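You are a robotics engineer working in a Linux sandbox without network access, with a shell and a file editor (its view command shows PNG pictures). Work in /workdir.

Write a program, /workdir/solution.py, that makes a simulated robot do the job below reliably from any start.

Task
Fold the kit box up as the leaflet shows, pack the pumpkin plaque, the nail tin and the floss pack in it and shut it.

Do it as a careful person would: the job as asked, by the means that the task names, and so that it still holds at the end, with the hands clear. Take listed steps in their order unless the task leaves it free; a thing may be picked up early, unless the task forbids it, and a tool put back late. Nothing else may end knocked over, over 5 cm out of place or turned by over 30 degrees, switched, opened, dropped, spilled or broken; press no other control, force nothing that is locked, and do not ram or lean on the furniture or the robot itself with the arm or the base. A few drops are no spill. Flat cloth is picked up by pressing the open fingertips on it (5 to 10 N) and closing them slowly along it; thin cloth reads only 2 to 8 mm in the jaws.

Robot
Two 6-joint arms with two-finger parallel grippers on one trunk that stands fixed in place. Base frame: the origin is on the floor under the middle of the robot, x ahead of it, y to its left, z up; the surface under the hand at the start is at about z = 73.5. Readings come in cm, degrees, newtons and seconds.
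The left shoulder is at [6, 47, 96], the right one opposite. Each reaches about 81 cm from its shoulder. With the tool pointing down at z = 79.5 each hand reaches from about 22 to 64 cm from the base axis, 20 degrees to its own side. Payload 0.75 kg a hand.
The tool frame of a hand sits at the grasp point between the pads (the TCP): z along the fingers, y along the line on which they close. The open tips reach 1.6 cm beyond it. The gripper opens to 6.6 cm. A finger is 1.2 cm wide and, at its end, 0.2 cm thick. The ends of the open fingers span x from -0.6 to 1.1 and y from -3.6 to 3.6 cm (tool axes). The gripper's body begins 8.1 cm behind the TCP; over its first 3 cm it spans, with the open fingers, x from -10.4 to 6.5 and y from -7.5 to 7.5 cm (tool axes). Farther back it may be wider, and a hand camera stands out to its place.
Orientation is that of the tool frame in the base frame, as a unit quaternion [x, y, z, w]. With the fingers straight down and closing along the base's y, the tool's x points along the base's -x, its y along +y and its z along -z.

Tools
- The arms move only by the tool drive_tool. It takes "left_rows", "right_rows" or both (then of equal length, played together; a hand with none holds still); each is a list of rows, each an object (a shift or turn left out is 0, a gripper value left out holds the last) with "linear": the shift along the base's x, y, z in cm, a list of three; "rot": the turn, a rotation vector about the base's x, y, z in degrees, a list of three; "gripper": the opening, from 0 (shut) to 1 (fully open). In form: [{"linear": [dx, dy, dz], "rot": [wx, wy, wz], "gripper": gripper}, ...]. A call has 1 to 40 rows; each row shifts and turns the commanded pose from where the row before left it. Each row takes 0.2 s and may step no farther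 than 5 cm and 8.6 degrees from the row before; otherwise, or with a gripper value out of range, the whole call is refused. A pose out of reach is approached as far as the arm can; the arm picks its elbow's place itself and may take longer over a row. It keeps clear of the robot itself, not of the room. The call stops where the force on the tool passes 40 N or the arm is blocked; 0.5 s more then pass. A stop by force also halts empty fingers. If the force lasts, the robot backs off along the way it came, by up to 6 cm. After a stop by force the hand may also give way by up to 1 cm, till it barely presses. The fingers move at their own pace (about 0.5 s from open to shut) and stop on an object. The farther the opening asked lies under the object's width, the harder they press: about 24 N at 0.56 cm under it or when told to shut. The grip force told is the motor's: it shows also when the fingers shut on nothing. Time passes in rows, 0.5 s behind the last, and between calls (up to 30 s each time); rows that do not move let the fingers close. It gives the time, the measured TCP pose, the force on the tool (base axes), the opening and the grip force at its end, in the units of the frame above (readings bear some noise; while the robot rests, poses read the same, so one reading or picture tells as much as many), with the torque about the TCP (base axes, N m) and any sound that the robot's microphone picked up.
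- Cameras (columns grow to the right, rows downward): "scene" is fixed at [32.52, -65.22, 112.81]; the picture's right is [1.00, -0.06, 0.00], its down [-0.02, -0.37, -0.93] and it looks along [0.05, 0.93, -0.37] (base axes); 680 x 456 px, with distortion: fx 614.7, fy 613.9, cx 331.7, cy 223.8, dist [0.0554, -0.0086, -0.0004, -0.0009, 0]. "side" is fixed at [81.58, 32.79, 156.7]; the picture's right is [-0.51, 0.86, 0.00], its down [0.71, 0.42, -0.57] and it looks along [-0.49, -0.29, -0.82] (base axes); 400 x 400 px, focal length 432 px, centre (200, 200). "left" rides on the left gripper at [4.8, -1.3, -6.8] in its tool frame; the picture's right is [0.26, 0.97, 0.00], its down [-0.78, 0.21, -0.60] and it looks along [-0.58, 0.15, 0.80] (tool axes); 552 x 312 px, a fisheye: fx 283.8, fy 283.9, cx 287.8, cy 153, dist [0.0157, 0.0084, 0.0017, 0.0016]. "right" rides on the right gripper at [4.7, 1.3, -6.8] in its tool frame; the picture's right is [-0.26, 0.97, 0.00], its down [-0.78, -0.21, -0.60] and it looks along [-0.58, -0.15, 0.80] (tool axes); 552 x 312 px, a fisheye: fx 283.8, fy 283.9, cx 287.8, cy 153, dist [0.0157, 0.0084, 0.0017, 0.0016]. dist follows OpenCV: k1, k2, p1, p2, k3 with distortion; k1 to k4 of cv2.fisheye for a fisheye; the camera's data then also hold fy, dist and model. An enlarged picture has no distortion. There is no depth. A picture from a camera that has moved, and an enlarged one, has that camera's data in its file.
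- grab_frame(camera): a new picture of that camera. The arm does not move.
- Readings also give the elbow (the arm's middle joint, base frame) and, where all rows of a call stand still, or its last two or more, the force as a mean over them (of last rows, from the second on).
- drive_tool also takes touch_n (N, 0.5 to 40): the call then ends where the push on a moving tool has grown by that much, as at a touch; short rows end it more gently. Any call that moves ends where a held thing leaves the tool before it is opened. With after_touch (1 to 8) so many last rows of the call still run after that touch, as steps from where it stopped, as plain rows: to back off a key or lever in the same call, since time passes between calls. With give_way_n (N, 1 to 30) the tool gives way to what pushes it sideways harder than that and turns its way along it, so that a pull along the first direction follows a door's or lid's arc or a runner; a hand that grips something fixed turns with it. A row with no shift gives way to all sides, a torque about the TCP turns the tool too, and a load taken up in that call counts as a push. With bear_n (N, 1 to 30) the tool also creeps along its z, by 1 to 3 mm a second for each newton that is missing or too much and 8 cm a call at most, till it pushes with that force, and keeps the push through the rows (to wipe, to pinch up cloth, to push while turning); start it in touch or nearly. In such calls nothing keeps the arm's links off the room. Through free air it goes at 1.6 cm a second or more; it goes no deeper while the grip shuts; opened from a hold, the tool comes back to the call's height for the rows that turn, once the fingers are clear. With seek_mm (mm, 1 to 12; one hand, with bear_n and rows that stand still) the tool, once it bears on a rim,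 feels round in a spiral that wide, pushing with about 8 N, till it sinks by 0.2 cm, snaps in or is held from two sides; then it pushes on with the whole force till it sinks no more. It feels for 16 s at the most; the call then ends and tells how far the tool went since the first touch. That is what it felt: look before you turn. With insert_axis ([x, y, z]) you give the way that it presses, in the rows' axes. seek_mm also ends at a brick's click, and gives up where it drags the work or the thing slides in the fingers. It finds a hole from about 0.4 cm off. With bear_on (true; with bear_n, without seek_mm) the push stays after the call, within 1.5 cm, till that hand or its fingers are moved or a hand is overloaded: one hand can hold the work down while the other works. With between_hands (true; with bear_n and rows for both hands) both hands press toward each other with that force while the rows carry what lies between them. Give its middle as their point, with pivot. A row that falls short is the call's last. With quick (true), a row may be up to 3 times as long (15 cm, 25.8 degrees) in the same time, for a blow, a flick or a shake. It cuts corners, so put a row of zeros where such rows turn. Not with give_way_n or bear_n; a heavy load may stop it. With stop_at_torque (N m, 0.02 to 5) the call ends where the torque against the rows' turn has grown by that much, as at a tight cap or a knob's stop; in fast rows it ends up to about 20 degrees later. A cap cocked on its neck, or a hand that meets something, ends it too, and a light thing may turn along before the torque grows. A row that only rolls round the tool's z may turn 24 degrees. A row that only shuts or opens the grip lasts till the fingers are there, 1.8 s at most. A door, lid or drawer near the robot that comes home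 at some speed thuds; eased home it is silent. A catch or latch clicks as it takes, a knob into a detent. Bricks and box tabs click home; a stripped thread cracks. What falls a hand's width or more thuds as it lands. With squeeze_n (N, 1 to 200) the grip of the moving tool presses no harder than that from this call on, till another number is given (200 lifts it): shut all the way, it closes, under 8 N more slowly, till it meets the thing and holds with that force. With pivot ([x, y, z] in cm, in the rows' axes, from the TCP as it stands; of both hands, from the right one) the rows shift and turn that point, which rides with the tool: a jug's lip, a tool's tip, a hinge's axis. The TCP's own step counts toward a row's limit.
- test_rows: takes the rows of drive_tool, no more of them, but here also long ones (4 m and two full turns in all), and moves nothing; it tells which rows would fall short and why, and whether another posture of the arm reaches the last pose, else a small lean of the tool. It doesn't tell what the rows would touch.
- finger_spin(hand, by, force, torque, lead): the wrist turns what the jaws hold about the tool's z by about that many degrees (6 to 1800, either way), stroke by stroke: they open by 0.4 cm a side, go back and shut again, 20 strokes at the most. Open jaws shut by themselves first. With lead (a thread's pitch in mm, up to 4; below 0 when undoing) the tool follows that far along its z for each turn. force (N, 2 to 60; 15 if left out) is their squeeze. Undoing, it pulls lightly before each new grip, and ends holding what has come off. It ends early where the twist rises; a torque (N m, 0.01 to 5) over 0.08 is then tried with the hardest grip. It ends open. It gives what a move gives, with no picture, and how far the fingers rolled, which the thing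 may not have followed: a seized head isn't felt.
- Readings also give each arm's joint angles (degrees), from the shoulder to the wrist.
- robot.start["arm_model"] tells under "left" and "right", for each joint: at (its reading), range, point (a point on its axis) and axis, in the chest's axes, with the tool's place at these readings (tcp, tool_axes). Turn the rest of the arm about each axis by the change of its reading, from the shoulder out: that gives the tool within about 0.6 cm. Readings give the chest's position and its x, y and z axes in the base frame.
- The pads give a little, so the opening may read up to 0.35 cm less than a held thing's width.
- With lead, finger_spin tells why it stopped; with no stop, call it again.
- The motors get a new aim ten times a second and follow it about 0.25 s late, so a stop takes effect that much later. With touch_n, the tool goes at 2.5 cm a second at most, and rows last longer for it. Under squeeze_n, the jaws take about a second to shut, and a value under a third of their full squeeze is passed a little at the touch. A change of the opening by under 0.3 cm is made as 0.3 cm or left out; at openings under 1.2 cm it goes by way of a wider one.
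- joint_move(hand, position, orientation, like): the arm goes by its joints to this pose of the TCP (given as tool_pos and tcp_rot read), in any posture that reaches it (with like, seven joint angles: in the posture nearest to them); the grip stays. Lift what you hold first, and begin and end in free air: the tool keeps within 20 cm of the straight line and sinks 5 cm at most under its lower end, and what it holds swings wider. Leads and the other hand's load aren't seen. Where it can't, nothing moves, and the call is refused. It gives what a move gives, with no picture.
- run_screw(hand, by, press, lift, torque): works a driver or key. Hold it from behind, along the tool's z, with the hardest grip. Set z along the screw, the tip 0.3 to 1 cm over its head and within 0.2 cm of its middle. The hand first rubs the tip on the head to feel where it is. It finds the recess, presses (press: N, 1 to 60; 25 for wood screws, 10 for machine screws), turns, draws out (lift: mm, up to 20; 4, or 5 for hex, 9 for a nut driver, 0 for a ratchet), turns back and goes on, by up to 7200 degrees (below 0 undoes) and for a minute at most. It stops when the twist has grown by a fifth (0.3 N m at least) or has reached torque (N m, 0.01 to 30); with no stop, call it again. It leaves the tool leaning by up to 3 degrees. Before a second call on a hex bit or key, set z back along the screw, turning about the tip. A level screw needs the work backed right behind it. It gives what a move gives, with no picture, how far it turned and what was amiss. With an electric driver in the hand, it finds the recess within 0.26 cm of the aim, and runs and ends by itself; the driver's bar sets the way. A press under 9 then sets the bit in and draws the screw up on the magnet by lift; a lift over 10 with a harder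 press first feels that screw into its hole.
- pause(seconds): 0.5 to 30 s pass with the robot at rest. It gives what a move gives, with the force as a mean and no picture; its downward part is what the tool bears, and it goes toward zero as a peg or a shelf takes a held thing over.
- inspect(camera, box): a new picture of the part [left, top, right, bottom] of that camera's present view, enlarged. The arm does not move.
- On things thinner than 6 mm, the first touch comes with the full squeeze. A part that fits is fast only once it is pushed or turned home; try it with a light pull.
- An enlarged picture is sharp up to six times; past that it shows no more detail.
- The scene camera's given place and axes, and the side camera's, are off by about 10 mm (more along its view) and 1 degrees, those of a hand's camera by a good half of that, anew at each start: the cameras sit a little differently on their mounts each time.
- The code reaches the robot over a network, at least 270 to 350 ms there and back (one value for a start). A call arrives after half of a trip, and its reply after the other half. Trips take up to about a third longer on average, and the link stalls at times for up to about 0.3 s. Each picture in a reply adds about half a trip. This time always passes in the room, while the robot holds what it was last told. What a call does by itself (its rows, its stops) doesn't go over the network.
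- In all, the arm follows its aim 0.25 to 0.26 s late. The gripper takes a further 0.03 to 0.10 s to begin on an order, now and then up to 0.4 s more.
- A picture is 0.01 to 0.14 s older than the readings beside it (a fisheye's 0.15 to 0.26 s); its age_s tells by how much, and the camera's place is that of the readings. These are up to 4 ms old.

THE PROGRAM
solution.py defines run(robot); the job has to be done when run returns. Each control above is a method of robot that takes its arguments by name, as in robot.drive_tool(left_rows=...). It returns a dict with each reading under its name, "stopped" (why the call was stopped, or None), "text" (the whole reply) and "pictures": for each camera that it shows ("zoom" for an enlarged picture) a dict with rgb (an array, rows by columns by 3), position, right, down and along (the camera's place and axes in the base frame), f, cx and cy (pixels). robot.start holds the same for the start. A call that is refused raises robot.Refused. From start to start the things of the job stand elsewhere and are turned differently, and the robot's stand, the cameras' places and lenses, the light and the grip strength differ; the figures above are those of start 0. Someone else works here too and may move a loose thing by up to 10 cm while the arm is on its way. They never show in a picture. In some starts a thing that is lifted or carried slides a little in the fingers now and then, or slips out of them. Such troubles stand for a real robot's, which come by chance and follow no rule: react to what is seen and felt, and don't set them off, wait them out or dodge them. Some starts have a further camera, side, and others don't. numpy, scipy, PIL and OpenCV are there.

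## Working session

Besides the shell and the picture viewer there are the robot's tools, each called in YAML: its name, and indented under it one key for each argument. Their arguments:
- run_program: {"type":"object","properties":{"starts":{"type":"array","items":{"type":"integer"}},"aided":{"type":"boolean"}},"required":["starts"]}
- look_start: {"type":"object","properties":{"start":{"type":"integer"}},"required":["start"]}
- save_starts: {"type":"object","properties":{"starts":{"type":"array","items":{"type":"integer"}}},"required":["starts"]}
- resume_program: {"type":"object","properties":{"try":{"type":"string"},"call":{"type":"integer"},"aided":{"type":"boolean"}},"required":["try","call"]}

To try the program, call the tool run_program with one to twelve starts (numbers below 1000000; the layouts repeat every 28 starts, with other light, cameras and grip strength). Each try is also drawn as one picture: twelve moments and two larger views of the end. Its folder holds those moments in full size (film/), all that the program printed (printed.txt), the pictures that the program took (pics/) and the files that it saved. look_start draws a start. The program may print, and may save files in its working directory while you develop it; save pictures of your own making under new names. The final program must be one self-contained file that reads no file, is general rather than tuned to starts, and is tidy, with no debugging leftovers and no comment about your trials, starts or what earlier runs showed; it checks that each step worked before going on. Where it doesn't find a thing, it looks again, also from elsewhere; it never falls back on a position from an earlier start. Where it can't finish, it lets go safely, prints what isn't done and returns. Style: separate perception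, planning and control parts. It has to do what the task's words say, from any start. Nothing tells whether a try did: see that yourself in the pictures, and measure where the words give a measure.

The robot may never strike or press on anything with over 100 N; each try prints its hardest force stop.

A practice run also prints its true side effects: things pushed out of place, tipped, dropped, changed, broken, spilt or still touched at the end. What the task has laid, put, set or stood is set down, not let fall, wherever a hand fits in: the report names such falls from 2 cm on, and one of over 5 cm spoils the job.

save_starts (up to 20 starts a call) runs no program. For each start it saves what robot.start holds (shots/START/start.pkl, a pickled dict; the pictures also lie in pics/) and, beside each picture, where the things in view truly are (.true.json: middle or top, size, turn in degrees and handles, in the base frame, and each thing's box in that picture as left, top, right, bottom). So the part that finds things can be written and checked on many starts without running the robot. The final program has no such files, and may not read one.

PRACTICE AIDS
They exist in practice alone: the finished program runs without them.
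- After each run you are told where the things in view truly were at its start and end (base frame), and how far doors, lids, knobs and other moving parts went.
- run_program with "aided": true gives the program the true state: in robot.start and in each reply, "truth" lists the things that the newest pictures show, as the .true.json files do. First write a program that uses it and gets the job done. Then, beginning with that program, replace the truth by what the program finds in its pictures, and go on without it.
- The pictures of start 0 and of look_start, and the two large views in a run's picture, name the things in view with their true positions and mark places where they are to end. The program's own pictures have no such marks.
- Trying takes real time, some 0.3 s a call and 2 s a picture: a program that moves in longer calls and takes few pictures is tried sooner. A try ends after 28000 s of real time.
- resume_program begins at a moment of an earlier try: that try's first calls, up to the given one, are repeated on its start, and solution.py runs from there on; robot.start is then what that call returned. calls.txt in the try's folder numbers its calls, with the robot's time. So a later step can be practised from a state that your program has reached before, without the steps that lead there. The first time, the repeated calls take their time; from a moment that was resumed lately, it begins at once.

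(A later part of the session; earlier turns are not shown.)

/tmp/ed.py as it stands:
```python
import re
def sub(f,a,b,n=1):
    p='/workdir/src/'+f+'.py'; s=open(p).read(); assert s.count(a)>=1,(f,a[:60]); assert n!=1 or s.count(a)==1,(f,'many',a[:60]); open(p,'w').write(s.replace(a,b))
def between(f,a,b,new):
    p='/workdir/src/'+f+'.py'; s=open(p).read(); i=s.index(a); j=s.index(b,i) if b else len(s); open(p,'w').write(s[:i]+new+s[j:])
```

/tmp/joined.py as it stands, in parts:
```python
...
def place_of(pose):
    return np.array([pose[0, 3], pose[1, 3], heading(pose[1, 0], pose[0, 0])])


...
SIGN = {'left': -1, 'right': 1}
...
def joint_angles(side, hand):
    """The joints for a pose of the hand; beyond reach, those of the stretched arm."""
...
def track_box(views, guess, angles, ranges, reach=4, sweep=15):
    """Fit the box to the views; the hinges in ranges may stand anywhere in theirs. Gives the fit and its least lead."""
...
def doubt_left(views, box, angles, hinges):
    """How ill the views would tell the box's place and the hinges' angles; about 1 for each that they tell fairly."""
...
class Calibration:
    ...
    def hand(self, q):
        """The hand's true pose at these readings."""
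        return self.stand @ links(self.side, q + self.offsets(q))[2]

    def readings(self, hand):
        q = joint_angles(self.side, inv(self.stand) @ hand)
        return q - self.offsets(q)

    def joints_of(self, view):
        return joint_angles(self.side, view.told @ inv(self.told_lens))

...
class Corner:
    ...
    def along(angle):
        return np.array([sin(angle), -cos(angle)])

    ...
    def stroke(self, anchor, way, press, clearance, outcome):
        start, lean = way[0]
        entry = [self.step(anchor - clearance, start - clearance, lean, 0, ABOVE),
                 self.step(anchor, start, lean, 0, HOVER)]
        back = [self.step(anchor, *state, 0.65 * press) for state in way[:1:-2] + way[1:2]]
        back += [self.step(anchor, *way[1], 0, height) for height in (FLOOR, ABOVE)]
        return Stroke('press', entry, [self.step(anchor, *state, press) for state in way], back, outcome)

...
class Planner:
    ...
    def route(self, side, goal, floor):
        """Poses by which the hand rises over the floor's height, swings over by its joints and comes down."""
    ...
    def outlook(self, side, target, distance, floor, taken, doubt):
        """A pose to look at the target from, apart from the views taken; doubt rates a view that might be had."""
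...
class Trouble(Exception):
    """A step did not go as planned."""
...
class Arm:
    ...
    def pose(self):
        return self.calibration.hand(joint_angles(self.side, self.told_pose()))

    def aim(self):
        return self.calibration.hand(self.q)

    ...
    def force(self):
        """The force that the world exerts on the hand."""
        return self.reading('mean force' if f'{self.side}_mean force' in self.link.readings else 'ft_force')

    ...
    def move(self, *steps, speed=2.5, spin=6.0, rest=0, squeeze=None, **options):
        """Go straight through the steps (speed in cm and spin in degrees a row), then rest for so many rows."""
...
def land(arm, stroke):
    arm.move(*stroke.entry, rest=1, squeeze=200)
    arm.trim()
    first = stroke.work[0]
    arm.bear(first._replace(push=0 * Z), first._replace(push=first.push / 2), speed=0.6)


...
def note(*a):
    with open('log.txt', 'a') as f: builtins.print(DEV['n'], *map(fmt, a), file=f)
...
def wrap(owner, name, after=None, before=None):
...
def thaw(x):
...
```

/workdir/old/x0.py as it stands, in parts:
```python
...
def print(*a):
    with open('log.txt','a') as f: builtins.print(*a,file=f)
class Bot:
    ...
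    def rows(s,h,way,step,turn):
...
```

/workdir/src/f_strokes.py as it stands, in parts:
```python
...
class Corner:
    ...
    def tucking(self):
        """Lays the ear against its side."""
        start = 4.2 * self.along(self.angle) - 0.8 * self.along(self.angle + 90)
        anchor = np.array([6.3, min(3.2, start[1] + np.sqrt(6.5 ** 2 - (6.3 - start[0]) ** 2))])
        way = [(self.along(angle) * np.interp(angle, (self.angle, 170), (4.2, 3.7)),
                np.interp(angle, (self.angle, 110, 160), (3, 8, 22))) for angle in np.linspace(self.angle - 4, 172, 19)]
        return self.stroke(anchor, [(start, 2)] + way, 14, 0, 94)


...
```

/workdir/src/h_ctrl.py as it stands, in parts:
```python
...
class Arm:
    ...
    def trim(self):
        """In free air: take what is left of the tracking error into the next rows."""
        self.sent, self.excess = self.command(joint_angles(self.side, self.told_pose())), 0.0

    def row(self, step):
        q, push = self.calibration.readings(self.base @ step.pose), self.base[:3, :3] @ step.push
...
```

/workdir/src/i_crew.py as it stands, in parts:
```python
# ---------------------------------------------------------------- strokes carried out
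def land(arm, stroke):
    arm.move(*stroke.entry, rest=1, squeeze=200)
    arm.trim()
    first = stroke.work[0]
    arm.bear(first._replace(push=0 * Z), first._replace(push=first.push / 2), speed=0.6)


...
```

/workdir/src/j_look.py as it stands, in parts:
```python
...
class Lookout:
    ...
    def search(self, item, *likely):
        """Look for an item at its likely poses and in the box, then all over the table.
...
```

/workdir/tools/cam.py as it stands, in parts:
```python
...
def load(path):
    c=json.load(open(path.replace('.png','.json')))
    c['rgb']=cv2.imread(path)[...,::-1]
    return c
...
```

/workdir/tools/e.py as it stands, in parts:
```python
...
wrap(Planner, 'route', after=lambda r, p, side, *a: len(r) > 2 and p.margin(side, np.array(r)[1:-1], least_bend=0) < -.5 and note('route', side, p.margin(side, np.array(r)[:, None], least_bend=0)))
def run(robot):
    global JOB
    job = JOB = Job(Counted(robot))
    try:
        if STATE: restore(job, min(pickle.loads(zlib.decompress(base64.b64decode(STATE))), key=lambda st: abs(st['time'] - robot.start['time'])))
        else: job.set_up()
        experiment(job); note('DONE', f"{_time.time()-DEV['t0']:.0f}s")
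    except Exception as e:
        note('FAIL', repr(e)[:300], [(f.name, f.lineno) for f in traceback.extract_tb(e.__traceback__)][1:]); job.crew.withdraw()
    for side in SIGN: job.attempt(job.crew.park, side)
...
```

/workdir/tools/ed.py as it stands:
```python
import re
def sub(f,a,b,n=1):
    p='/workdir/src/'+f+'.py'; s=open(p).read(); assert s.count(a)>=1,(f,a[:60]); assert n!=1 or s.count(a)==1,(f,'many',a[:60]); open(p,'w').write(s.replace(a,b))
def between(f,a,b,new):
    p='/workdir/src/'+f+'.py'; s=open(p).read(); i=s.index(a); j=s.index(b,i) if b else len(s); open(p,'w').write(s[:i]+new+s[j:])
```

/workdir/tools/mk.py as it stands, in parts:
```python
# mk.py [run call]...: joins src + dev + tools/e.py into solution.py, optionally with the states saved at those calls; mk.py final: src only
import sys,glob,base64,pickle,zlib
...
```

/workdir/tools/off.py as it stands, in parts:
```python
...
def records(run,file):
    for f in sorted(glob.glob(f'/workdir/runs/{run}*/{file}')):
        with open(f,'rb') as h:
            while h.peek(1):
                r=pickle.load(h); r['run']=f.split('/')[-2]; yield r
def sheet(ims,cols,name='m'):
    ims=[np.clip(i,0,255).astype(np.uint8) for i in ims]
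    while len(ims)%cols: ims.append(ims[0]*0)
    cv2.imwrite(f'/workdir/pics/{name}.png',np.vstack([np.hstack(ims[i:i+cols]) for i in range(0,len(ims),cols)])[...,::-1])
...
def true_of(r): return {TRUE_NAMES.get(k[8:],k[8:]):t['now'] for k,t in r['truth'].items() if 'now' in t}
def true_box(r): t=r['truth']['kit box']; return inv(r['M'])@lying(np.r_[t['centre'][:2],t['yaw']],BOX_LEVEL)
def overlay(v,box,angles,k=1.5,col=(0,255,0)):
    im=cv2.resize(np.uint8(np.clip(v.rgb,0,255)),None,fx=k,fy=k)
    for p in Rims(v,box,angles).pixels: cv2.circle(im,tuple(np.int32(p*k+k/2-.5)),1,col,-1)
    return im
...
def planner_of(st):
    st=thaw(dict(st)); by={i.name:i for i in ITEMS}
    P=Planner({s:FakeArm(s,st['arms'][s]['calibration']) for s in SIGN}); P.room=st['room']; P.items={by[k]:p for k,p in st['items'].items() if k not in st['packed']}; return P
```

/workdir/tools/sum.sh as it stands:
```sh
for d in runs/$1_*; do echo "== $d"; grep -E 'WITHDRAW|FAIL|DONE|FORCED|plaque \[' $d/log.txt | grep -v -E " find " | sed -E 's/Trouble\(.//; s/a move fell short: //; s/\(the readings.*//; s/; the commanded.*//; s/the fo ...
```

```bash
cd /workdir; for f in runs/09[0-35]_*/log.txt; do awk -v f=$f '/STOP.*at (4[4-9]|[5-9][0-9]) N/{match($0,/row [0-9]+/); r=substr($0,RSTART,RLENGTH); match($0,/at [0-9]+ N/); s=f" "$1" (+"$1-prev") "r" "substr($0,RSTART,RLENGTH); w=1; next} w&&!/WITHDRAW/{print s" | "substr($0,1,70); w=0} {prev=$1}' $f; done | sed 's/runs\///; s/\/log.txt//'
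```

```text
090_start2 310 (+7) row 2 at 49 N | 315 press13 m1.7 ls=83/84 lbe=24/23 ^51 e [0.0 0.0 -0.1] 0.86/285/9 OF
090_start2 691 (+5) row 2 at 44 N | 696 press22 m1.5 rw=65/67 ^67 e [-0.2 -0.1 -0.6] 0.84/273/22 OFF to90/
090_start3 255 (+2) row 5 at 52 N | 260 press13 m2.8 ls=80/82 lbe=1/-30 ^-30 e [-0.2 0.0 0.0] 0.88/288/9
090_start3 262 (+2) row 5 at 57 N | 267 press14 m2.8 ls=81/82 lbe=1/-29 ^-29 e [-0.1 0.1 0.1] 0.85/283/6
090_start3 269 (+2) row 5 at 59 N | 274 press14 m2.8 ls=79/80 lbe=1/-29 ^-29 e [-0.2 0.0 0.1] 0.85/282/8
090_start3 276 (+2) row 4 at 46 N | 281 press13 m2.8 ls=79/80 lbe=1/-29 ^-29 e [-0.2 0.0 0.1] 0.85/280/10
090_start3 283 (+2) row 5 at 55 N | 288 press13 m2.8 ls=79/80 lbe=1/-28 ^-28 e [-0.2 0.1 0.2] 0.86/282/10
090_start3 290 (+2) row 5 at 63 N | 295 press13 m2.8 ls=79/80 lbe=1/-27 ^-27 e [-0.2 0.0 0.1] 0.84/278/10
090_start3 297 (+2) row 5 at 57 N | 302 press13 m2.8 ls=78/80 lbe=1/-27 ^-27 e [-0.2 -0.0 0.2] 0.86/284/14
090_start3 304 (+2) row 4 at 44 N | 309 press13 m2.8 ls=77/79 lbe=1/-27 ^-27 e [-0.2 0.1 0.2] 0.87/286/14
091_start23 749 (+7) row 6 at 44 N | 754 press20 m2.9 fl=40/41 ^52 e [-0.2 0.2 -0.1] 0.70/329/15
092_start25 695 (+7) row 6 at 44 N | 700 press20 m2.9 fl=42/42 ^52 e [0.0 0.3 0.7] 0.71/426/24 OFF lbe98/87
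092_start6 705 (+6) row 2 at 46 N | 710 press20 m2.5 fl=28/26 ^28 e [-0.1 0.1 -0.3] 0.78/407/16 OFF lbe97/
093_start34 586 (+13) row 3 at 52 N | 591 scoop3 m3.4 lw=3/1 ^1 e [0.1 0.1 0.2] 0.90/287/13 OFF lbe96/90
093_start34 668 (+17) row 5 at 47 N | 673 scoop3 m3.1 rw=20/22 ^46 e [-0.2 -0.1 0.0] 0.88/189/20 OFF lbe96/9
095_start59 944 (+1) row 23 at 49 N | 956 left ba=69/51 li=28/52 ^88 e [-0.3 -0.6 0.1] 0.86/340/51 0.81/467/
095_start59 992 (+1) row 16 at 48 N | 1004 left ba=50/51 li=54/52 ^88 e [-0.2 -0.0 0.3] 0.69/318/97 0.89/602
095_start59 1016 (+1) row 15 at 48 N | 1028 left ba=53/51 li=51/52 ^88 e [-0.0 0.0 0.1] 0.68/319/99 0.82/665/
095_start64 555 (+13) row 3 at 54 N | 560 scoop3 m3.1 lw=3/0 ^0 e [0.1 -0.2 -0.4] 0.94/352/9
```

```bash
cd /workdir && PYTHONPATH=tools python3 - <<'EOF'
from ed import *
sub('h_ctrl','''into the next rows."""
''','''into the next rows."""
        if norm((self.pose() - self.aim())[:3, 3]) > 1.4:
            raise Trouble('something holds the hand up')
''')
sub('i_crew','''def land(arm, stroke):
    arm.move(*stroke.entry, rest=1, squeeze=200)''','''def land(arm, stroke):
    arm.move(*stroke.entry, speed=1.5, rest=1, squeeze=200)''')
sub('i_crew','first._replace(push=first.push / 2), speed=0.6)','first._replace(push=first.push / 2), speed=0.35)')
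sub('f_strokes','''        start = 4.2 * self.along(self.angle) - 0.8 * self.along(self.angle + 90)
''','''        start = 4.2 * self.along(self.angle) - np.interp(self.angle, (58, 72), (0.8, 1.3)) * self.along(self.angle + 90)
''')
s=open('tools/e.py').read().replace("def run(robot):","""wrap(Arm, 'trim', before=lambda a: norm((a.pose() - a.aim())[:3, 3]) > 0.55 and note('LAG', a.side, (a.pose() - a.aim())[:3, 3], a.force()))
def run(robot):"""); open('tools/e.py','w').write(s)
EOF
awk '$1>=890 && $1<=980' runs/095_start59/log.txt | cut -c1-120; echo; tail -20 runs/095_start70/log.txt | cut -c1-120
```

```text
890 left e [-0.0 -0.1 0.5] 0.93/432/99 OFF to90/84
890 TRACE back lid flap left wing right wing left back ear right back ear m4.0 m1.4
893    r [0.2 1.9 5.1] F 0 -3 19 | 0 ? ? ? ? 92 98  | [-0.0 0.0 -0.0]
895    l [-6.8 29.3 2.5] F 1 0 1 | ? -0 64 97 97 ? ?  | [-0.0 0.0 -0.0]
896    l [-6.9 29.2 2.4] F -0 -0 1 | ? 0 64 99 97 ? ?  | [-0.0 0.0 1.0]
897    l [-6.8 14.0 14.2] F 3 -3 -2 | ? 2 64 99 ? 92 ?  | [-0.0 0.1 -0.0]
898    l [-6.8 21.1 13.1] F 3 -3 -2 | ? 1 64 98 ? 92 ?  | [-0.0 0.0 -0.0]
899    l [-6.0 20.7 20.0] F 0 0 -2 | ? ? 64 97 ? 92 98  | [-0.0 0.0 -0.0]
900    r [0.3 -5.5 12.5] F 3 4 -2 | ? -1 64 97 97 ? ?  | [-0.0 0.0 -0.0]
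905 left ba=26/29 li=2/-1 ^2 e [-0.0 0.1 0.2] 0.89/438/99 0.83/763/99
909 right e [0.6 -0.5 -0.5] 0.76/284/99
913 left e [0.0 -0.1 0.2] 0.80/309/99
913 TRACE back lid flap left wing right wing left back ear right back ear m4.5 m1.4
916    r [-0.0 1.7 5.3] F -1 -4 22 | 29 ? 64 ? ? 92 98  | [-0.0 0.0 -0.0]
918    l [-0.0 32.5 2.3] F 0 -1 1 | ? -1 64 97 97 ? ?  | [-0.0 0.0 -0.0]
919    l [0.0 13.3 6.4] F -3 0 4 | 91 57 64 97 ? 93 98  | [-0.0 0.0 -0.0]
920    r [-0.1 -3.0 8.4] F 3 4 -3 | 91 57 64 97 97 93 98  | [-0.0 0.0 -0.0]
921    r [-0.8 2.8 10.1] F -1 -5 3 | 90 58 112 97 97 93 98  | [-0.0 0.0 -0.0]
922    l [0.1 13.5 4.3] F -2 2 5 | 87 83 97 96 ? 89 89  | [0.1 0.3 -0.0]
922    r [-0.9 1.9 6.3] F 0 -3 1 | 87 83 97 96 ? 89 89  | [0.1 0.3 -0.0]
923    r [0.1 1.5 9.0] F -2 -4 2 | 87 84 93 96 ? 89 89  | [0.1 0.3 -0.0]
924    l [0.1 13.4 3.9] F -0 1 4 | 87 88 91 96 ? 89 89  | [0.1 0.3 -0.0]
925    r [-0.0 1.6 5.3] F -1 -1 13 | 87 88 91 96 ? 89 89  | [0.1 0.3 -0.0]
926    l [0.1 13.2 10.1] F 0 -0 -2 | 77 56 ? 96 96 89 89  | [0.1 0.4 -0.0]
927    r [-0.0 -5.9 11.9] F 2 4 -2 | 76 56 64 96 96 89 89  | [0.1 0.1 -0.0]
932 left ba=39/52 li=72/53 ^88 e [-0.0 -0.0 0.0] 0.85/245/84 0.66/413/99
935 right e [-0.1 0.0 0.1] 0.69/255/99 OFF li72/53
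938 left e [0.0 -0.7 -0.2] 0.60/176/99 OFF ba39/52 li72/53 rbe98/89
938 TRACE back lid flap left wing right wing left back ear right back ear m6.6 m1.4
941    r [-0.1 1.8 5.1] F -0 -5 23 | ? ? ? 96 96 89 89  | [0.0 0.0 -0.0]
943    l [0.1 22.8 7.6] F 1 1 1 | 52 52 ? 96 ? 89 ?  | [0.0 0.0 -0.0]
944 STOP stopped in row 23 (left hand): the force on the tool passed its limit at 49 N (the readings are from after the
944 WITHDRAW Trouble('a move fell short: stopped in row 23 (left hand): the force on the tool passed its limit at 49 N (
956 left ba=69/51 li=28/52 ^88 e [-0.3 -0.6 0.1] 0.86/340/51 0.81/467/99
959 right e [-0.3 -0.2 -0.2] 0.79/178/99 OFF li28/52
962 left e [-0.0 0.1 -0.2] 0.84/331/99 OFF ba69/51 li28/52
962 TRACE back lid flap left wing right wing left back ear right back ear m6.1 m-0.7
965    r [-0.0 1.7 5.2] F -2 -7 23 | ? ? ? 97 97 95 98  | [0.1 0.0 0.0]
967    l [-0.1 19.9 8.6] F 1 1 1 | 51 52 ? 97 97 95 98  | [0.1 0.0 0.0]
968 STOP stopped in row 15 (left hand): the force on the tool passed its limit at 40 N (the readings are from after the
968 WITHDRAW Trouble('a move fell short: stopped in row 15 (left hand): the force on the tool passed its limit at 40 N (
980 left ba=51/51 li=53/52 ^88 e [-0.1 0.0 0.1] 0.81/351/99 0.86/578/99

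878    r [0.4 -6.0 12.3] F 3 3 -1 | ? -1 72 97 ? 94 ?  | [-0.1 0.0 0.0]
883 left ba=23/25 li=-1/-1 ^3 e [-0.2 0.0 -0.0] 0.76/330/40 0.82/688/99
886 right e [-0.0 0.0 0.3] 0.87/364/99
889 left e [-0.1 -0.2 0.4] 0.83/393/99
889 TRACE back lid flap left wing right wing left back ear right back ear m4.7 m3.7
892    r [-0.0 1.7 5.1] F 2 0 20 | 25 ? ? ? ? 94 95  | [-0.0 0.0 0.0]
894    l [-0.4 32.6 1.4] F -2 -1 2 | ? -1 72 97 96 ? ?  | [-0.0 0.0 0.0]
895    l [0.1 13.2 6.4] F -2 1 4 | 91 57 72 ? 96 94 95  | [-0.0 0.0 0.0]
896    r [0.0 -3.0 8.5] F 3 4 -3 | 91 58 72 ? 96 94 95  | [-0.0 0.0 0.0]
897    r [-1.1 3.4 10.3] F -3 -7 2 | 90 59 135 97 96 94 95  | [0.0 0.1 0.0]
898    l [0.2 13.4 4.6] F -2 1 7 | 86 80 130 ? 96 89 89  | [0.0 0.1 -1.0]
898    r [-1.3 2.6 6.2] F 1 -2 0 | 86 80 130 ? 96 89 89  | [0.0 0.1 -1.0]
899    r [0.1 1.6 9.2] F -3 -3 0 | 87 83 93 ? 95 89 89  | [0.0 0.1 0.0]
900    l [0.1 13.4 4.0] F -1 1 3 | 87 87 91 ? 95 89 89  | [-0.1 0.2 0.0]
901    r [0.0 1.6 5.2] F -0 -0 11 | 89 93 87 ? 95 90 90  | [-0.1 0.2 0.0]
902    l [0.2 13.1 10.3] F 0 1 -2 | 89 93 87 ? 95 91 91  | [-0.1 0.2 0.0]
903    r [0.0 -5.9 11.9] F 3 3 -1 | 88 93 87 96 95 91 91  | [-0.1 0.0 -1.0]
908 left ba=85/88 li=88/93 ^93 e [0.3 -0.1 -0.4] 0.89/250/73 0.82/359/99 OFF fl71/87
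912 left li=94/93 ^93 e [0.1 -0.3 -0.4] 0.73/210/44 0.83/472/99 OFF fl71/87
912 DONE 1937s
```

```bash
cd /workdir && cat > tools/lidstat.py <<'EOF'
import glob,re,sys
for f in sorted(glob.glob(f'runs/{sys.argv[1]}_*/log.txt')):
    L=open(f).read().split('\n')
    for i,l in enumerate(L):
        if 'TRACE back' in l and len(L)>i+12 and ' r [' in L[i+4] and ' r [' in L[i+5]:
            e=[re.search(r'e (\[.*?\]) (.*?)( OFF|$)',x) for x in L[i-2:i]]
            g=lambda k:' '.join(L[i+k].split('|')[1].split()[:3]) if '|' in L[i+k] else L[i+k][:20]
            print(f[6:-8].replace('start',''),e[0] and e[0][1],e[0] and e[0][2][-11:-3],e[1] and e[1][1],'|',g(4),'|',g(5),'|',g(7),'|',g(9),'|',g(10))
EOF
python3 tools/lidstat.py '09[1-35]'
```

```text
91_18 [0.0 -0.1 -0.4] 0.72/197 [0.0 -0.1 -0.2] | 51 -29 93 | 51 -29 93 | 44 -29 110 | 42 -29 110 | 42 -29 110
92_0 [-0.3 0.2 0.2] 0.66/232 [-0.0 0.0 -0.0] | 90 58 58 | 91 52 108 | 87 81 121 | 87 89 90 | 88 93 87
92_13 [-0.1 0.1 0.9] 0.72/292 [0.0 0.1 0.7] | 90 55 63 | 90 56 122 | 86 80 116 | 87 86 92 | 88 94 86
92_15 [-0.1 0.0 -0.2] 0.80/229 [-0.1 0.0 -0.2] | 90 57 59 | 90 52 113 | 86 81 125 | 87 90 90 | 88 94 86
92_20 [-0.1 0.1 -0.1] 0.75/300 [0.0 0.0 0.1] | 91 56 64 | 90 57 126 | 86 80 126 | 87 88 91 | 89 93 87
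92_25 [0.0 0.3 -0.1] 0.70/249 [0.2 0.1 0.1] | 90 55 64 | 91 52 109 | 86 80 127 | 87 86 92 | 88 94 86
92_26 [0.1 0.0 -0.8] 0.76/312 [0.2 0.0 -0.4] | 91 59 64 | 87 64 121 | 87 82 124 | 87 89 90 | 88 92 88
92_27 [-0.1 -0.0 -0.3] 0.72/230 [0.0 -0.1 -0.4] | 91 56 64 | 90 58 133 | 86 80 133 | 87 87 91 | 89 93 87
92_3 [-0.1 0.2 -0.3] 0.72/223 [-0.1 0.0 0.1] | 91 57 63 | 90 59 122 | 87 82 118 | 87 88 91 | 88 94 86
92_6 [-0.1 -0.3 -0.1] 0.70/249 [0.1 0.1 -0.1] | 17 124 57 | 17 124 57 | 13 127 72 | 12 128 72 | 11 128 72
92_8 [-0.1 -0.1 -0.2] 0.75/209 [0.0 -0.3 -0.2] | 91 59 53 | 91 52 107 | 86 81 126 | 88 90 89 | 88 94 86
93_29 [0.1 0.0 -0.5] 0.75/235 [0.0 -0.2 -0.3] | 91 58 58 | 91 51 108 | 86 80 128 | 87 89 90 | 88 93 87
93_30 [-0.0 -0.0 -0.9] 0.70/245 [-0.1 -0.6 -0.7] | 91 58 59 | 90 60 128 | 87 82 124 | 87 88 91 | 88 94 86
93_32 [0.1 0.1 0.7] 0.79/254 [-0.0 0.0 0.6] | 91 57 61 | 90 59 120 | 87 84 106 | 88 91 88 | 88 92 87
93_33 [-0.0 0.0 -0.2] 0.81/251 [0.0 -0.1 -0.2] | 90 58 53 | 91 52 102 | 86 81 119 | 87 88 91 | 88 94 86
93_34 [-0.1 0.1 0.1] 0.77/270 [0.0 0.0 -0.0] | 91 56 64 | 91 57 124 | 87 81 124 | 87 87 91 | 89 93 87
93_35 [-0.1 -0.0 -0.5] 0.73/265 [-0.1 -0.3 -0.3] | 90 57 65 | 90 58 125 | 86 80 125 | 87 86 92 | 88 93 87
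93_37 [-0.0 0.2 0.0] 0.73/256 [0.1 -0.0 0.2] | 91 58 62 | 89 61 126 | 87 81 127 | 87 89 90 | 88 94 86
93_38 [-0.0 0.2 0.4] 0.76/262 [0.0 0.0 0.5] | 91 58 63 | 90 59 135 | 86 80 132 | 87 89 90 | 88 93 87
93_41 [0.1 0.2 0.9] 0.81/278 [-0.0 0.1 0.6] | 91 56 60 | 91 50 116 | 86 79 125 | 87 86 92 | 88 93 86
93_43 [-0.1 0.1 -0.5] 0.80/319 [-0.0 -0.0 -0.5] | 91 58 55 | 91 51 116 | 86 80 127 | 87 87 91 | 88 94 86
93_46 [-0.0 0.1 -1.0] 0.81/289 [0.0 -0.1 -0.6] | 91 55 64 | 90 56 127 | 86 80 126 | 87 88 90 | 88 93 87
93_52 [-0.0 0.1 -0.0] 0.78/267 [-0.0 -0.2 0.0] | 91 58 61 | 87 63 121 | 87 81 125 | 87 90 90 | 88 93 87
95_59 [0.6 -0.5 -0.5] 0.76/284 [0.0 -0.1 0.2] | 91 57 64 | 90 58 112 | 87 83 97 | 87 88 91 | 87 88 91
95_59 [-0.1 0.2 0.0] 0.83/324 [-0.1 0.1 0.0] | 63 60 64 | 63 60 64 | 61 61 ? | 61 61 64 | 61 61 ?
95_64 [0.1 0.0 -0.7] 0.82/259 [0.2 -0.2 -0.8] | 90 56 64 | 91 52 112 | 86 80 129 | 87 88 91 | 88 94 86
95_67 [0.0 -0.1 -0.9] 0.77/277 [0.1 -0.0 -0.6] | 90 58 59 | 90 60 131 | 87 81 131 | 87 89 90 | 88 93 87
95_70 [-0.0 0.0 0.3] 0.87/364 [-0.1 -0.2 0.4] | 91 58 72 | 90 59 135 | 86 80 130 | 87 87 91 | 89 93 87
95_73 [-0.1 0.1 0.3] 0.83/250 [-0.0 0.0 0.3] | 90 57 67 | 90 58 136 | 87 82 135 | 87 89 90 | 88 93 87
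```

```bash
cd /workdir && cat > /tmp/c.py <<'EOF'
out=[]
for run in ('092','093','095'):
    prev=[]
    for r in records(run,'views.pkl'):
        prev=prev[-3:]+[r]
        if r['angles']['back']>5: out.append(dict(r,views=[p['view'] for p in prev[-r['nth']:]]))
pickle.dump(out,open('/tmp/lidviews.pkl','wb')); print(len(out))
ims=[]
for r in out:
    if not r['ranges'] and r['angles']['lid']<10:
        V=thaw(r['views']); fit,_=track_box(V,r['guess'],r['angles'],{}); e=place_of(fit.box)-place_of(true_box(r))
        if norm(e[:2])>.35: print(r['run'],r['n'],e,fit.share,fit.count,place_of(r['guess'])-place_of(true_box(r)),{k:(round(a),round(true_of(r)[k])) for k,a in r['angles'].items() if abs(a-true_of(r)[k])>2.5}); ims+=[overlay(V[-1],fit.box,fit.angles,1.4),overlay(V[-1],true_box(r),true_of(r),1.4)]
sheet(ims[:6],2)
EOF
tools/py /tmp/c.py
```

```text
227
092_start0 922 [-0.3   0.18  0.17] 0.664756446991404 232 [-0.15 -0.07  0.2 ] {'left back ear': (97, 92), 'right wing': (100, 96)}
095_start59 909 [ 0.63 -0.48 -0.5 ] 0.77088948787062 286 [-0.02  0.11  0.22] {'top': (90, 87), 'back': (26, 29), 'flap': (61, 64), 'right wing': (92, 97)}
```

View /workdir/pics/m.png

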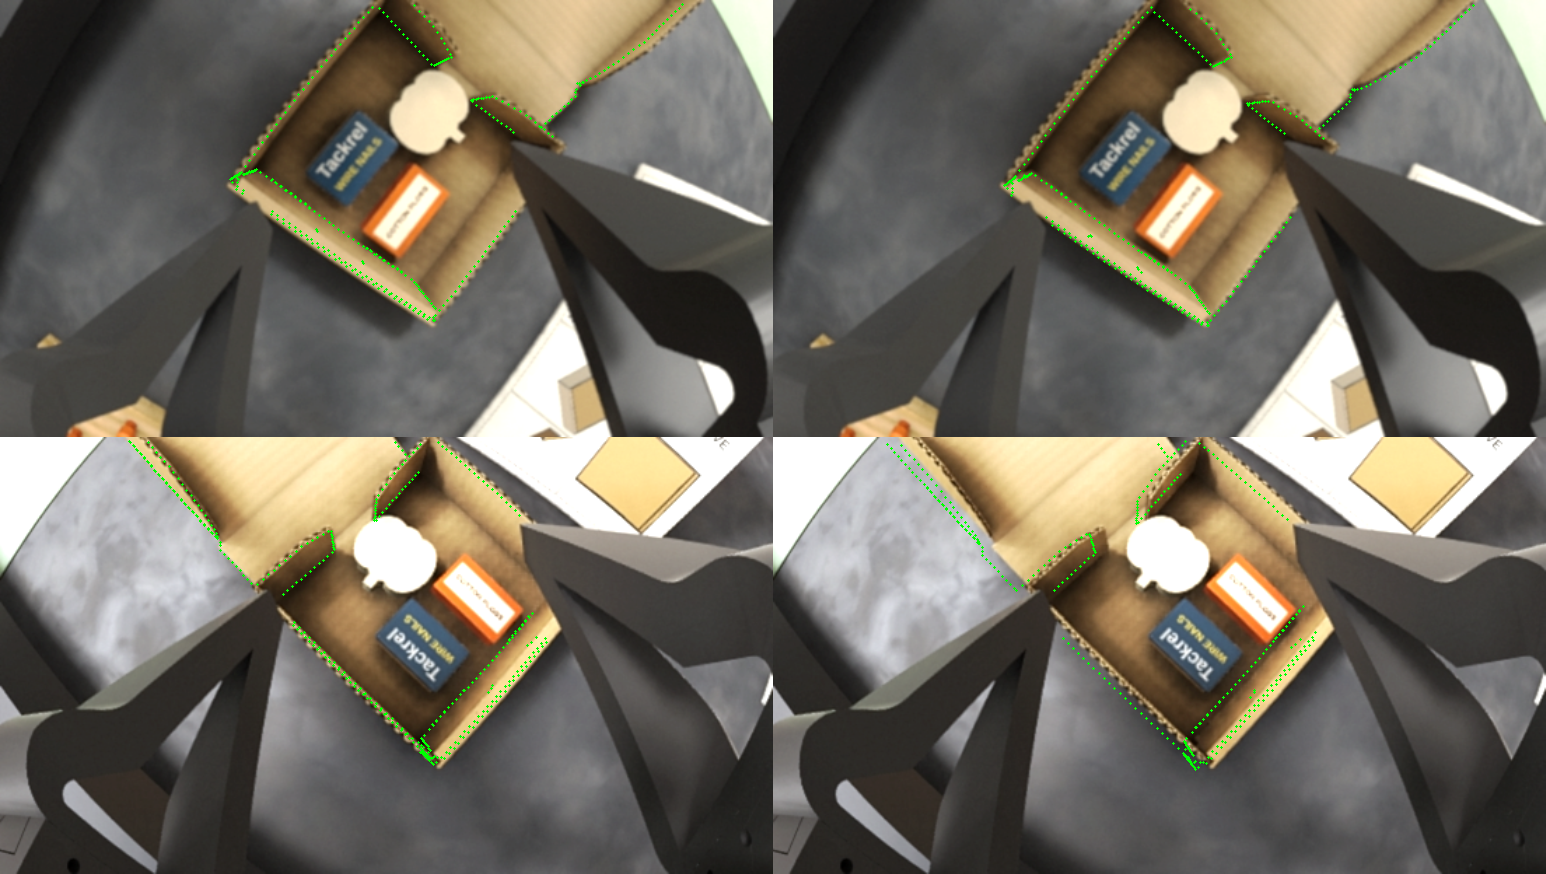

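```bash
cd /workdir && cat > /tmp/c.py <<'EOF'
import re
rows=[]
for f in sorted(glob.glob('runs/09[235]_*/log.txt')):
    run=f.split('/')[1]; E={}
    for l in open(f):
        m=re.search(r'^(\d+) (\S+).* e \[(.*?)\] (.*?)( OFF|$)',l)
        if m and len(m[4].split())==1: E[int(m[1])]=(m[2],np.array(m[3].split(),float),m[4])
    st=next(r for r in records(run,'states.pkl') if r['run']==run); cal={s:thaw(st['arms'][s]['calibration']) for s in SIGN}
    for r in records(run,'views.pkl'):
        if r['run']==run and r['n'] in E:
            side='right' if E[r['n']][0]=='right' else 'left'; told=r['view'][1]['told']
            rows.append((run,r['n'],side,E[r['n']][1],joint_angles(side,told@inv(cal[side].told_lens)),E[r['n']][2]))
pickle.dump(rows,open('/tmp/rows.pkl','wb'))
for side in SIGN:
    e=np.array([norm(r[3][:2]) for r in rows if r[2]==side]); print(side,len(e),np.percentile(e,[50,90,97,99,100]))
for r in rows:
    if norm(r[3][:2])>(.55 if r[2]=='left' else .4) or r[0]=='095_start59' and r[2]=='right': print(r[0],r[1],r[2],r[3],r[4].round(),r[5])
EOF
tools/py /tmp/c.py
```

```text
left 2457 [0.14 0.28 0.36 0.47 0.9 ]
right 149 [0.14 0.22 0.31 0.36 0.78]
092_start0 701 left [-0.4  0.4  0.6] [57. 42. 59.  3. 99. 87.] 0.61/208/28
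092_start15 1125 left [ 0.3 -0.6 -0.1] [76.  7. 92. -0. 80. 69.] 0.82/299/62
092_start25 911 left [ 0.4 -0.4  0.9] [ 34.  14.  80.  13.  70. 152.] 0.90/304/24
092_start8 912 left [-0.  -0.9 -0.1] [ 42.  -4. 107.  15.  52.  99.] 0.83/325/60
093_start30 1048 left [-0.1 -0.6 -0.7] [ 21.  -3. 111.  26.  85.  19.] 0.82/270/99
093_start33 963 left [ 0.1  0.8 -0.2] [ 39.  22.  72.  12. 103.  38.] 0.81/218/37
093_start34 1057 left [ 0.2  0.8 -0.2] [ 50.  19.  74.   8. 105.  22.] 0.86/249/37
093_start38 873 left [ 0.5  0.3 -0.5] [  69.   18.   85.  -37.   86. -101.] 0.90/270/67
093_start46 709 left [0.  0.6 2.5] [ 37.  47.  51.  18.  88. 157.] 0.68/103/32
095_start59 425 right [-0.1  0.1 -0.4] [ 73.  47.  56. -40.  49. -96.] 0.91/320/99
095_start59 443 right [-0.1  0.2  0.2] [ 73.  51.  47. -39.  53. -99.] 0.90/305/99
095_start59 461 right [-0.1  0.1  0.3] [ 73.  51.  47. -38.  53. -99.] 0.85/292/99
095_start59 887 right [-0.1  0.   0.2] [ 71.  42.  65. -41.  45. -95.] 0.81/244/99
095_start59 909 right [ 0.6 -0.5 -0.5] [  75.   65.   18.  -36.   69. -153.] 0.76/284/99
095_start59 935 right [-0.1  0.   0.1] [ 68.  46.  40. -26.  77. -84.] 0.69/255/99
095_start59 938 left [ 0.  -0.7 -0.2] [25. 12. 91. 24. 88. 21.] 0.60/176/99
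095_start59 959 right [-0.3 -0.2 -0.2] [ 66.  31.  69.  -9.  39. 166.] 0.79/178/99
095_start59 983 right [-0.1  0.2  0. ] [ 79.  46.  45. -46.  81. -73.] 0.87/338/99
095_start59 1007 right [-0.1  0.1  0.2] [ 79.  46.  45. -46.  81. -73.] 0.82/323/99
095_start59 1031 right [-0.1  0.2  0. ] [ 78.  46.  46. -46.  80. -73.] 0.83/324/99
095_start59 1067 right [-0.1  0.1  0.2] [58. 36. 54. 17. 73. 89.] 0.75/274/99
095_start64 891 left [ 0.6 -0.2  0.1] [ 16. -13. 128.  -3.  63. -42.] 0.83/387/22
095_start67 771 left [-0.3  0.5 -0.9] [ 30.  -7. 132.   3.  35. -91.] 0.67/301/14
```

```bash
cd /workdir && cat > /tmp/c.py <<'EOF'
S=[r for r in records('095_start59','states.pkl')]; print([s['n'] for s in S][-8:])
st=[s for s in S if s['n']<=906][-1]; P=planner_of(st); r=[r for r in pickle.load(open('/tmp/lidviews.pkl','rb')) if r['run']=='095_start59' and r['n']==909][0]
v=thaw(r['view']); P.arms['right'].view=v; box,ang=st['box'],st['angles']; print(place_of(box),st['floor'])
pose=P.outlook('right',box[:3,3],28,st['floor'],[],lambda w: doubt_left([w],box,ang,[])); cal=P.arms['right'].calibration
print(cal.readings(pose),pose[:3,3],cal.hand(cal.joints_of(v))[:3,3]); print(cal.readings(np.array(P.route('right',pose,st['floor']))).round()[-8:]); print(cal.errors)
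EOF
tools/py /tmp/c.py; sed -n 904,911p runs/095_start59/calls.txt
```

```text
[754, 769, 792, 807, 822, 859, 884, 905]
[38.83 16.97 -7.51] 89.42081412527874
[  75.2    59.76   28.68  -36.38   63.55 -149.6 ] [34.45 16.33 91.26] [34.49 16.94 91.87]
[[  33.    1.   91.  -14.   80.  -34.]
 [  39.   10.   82.  -17.   78.  -50.]
 [  45.   18.   73.  -21.   76.  -67.]
 [  51.   26.   64.  -24.   73.  -83.]
 [  57.   35.   55.  -27.   71. -100.]
 [  63.   43.   46.  -30.   68. -116.]
 [  69.   51.   38.  -33.   66. -133.]
 [  75.   60.   29.  -36.   64. -150.]]
[-0.   -0.07 -0.16  4.83 -1.15 -2.94  0.08  0.79 -0.56  0.35 -0.15  0.37 -0.12 -0.14  0.2 ]
904 2508.8 s drive_tool
905 2509.1 s grab_frame
906 2517.8 s drive_tool
907 2526.9 s drive_tool
908 2528.2 s drive_tool
909 2528.5 s grab_frame
910 2538.2 s drive_tool
911 2539.5 s drive_tool
```

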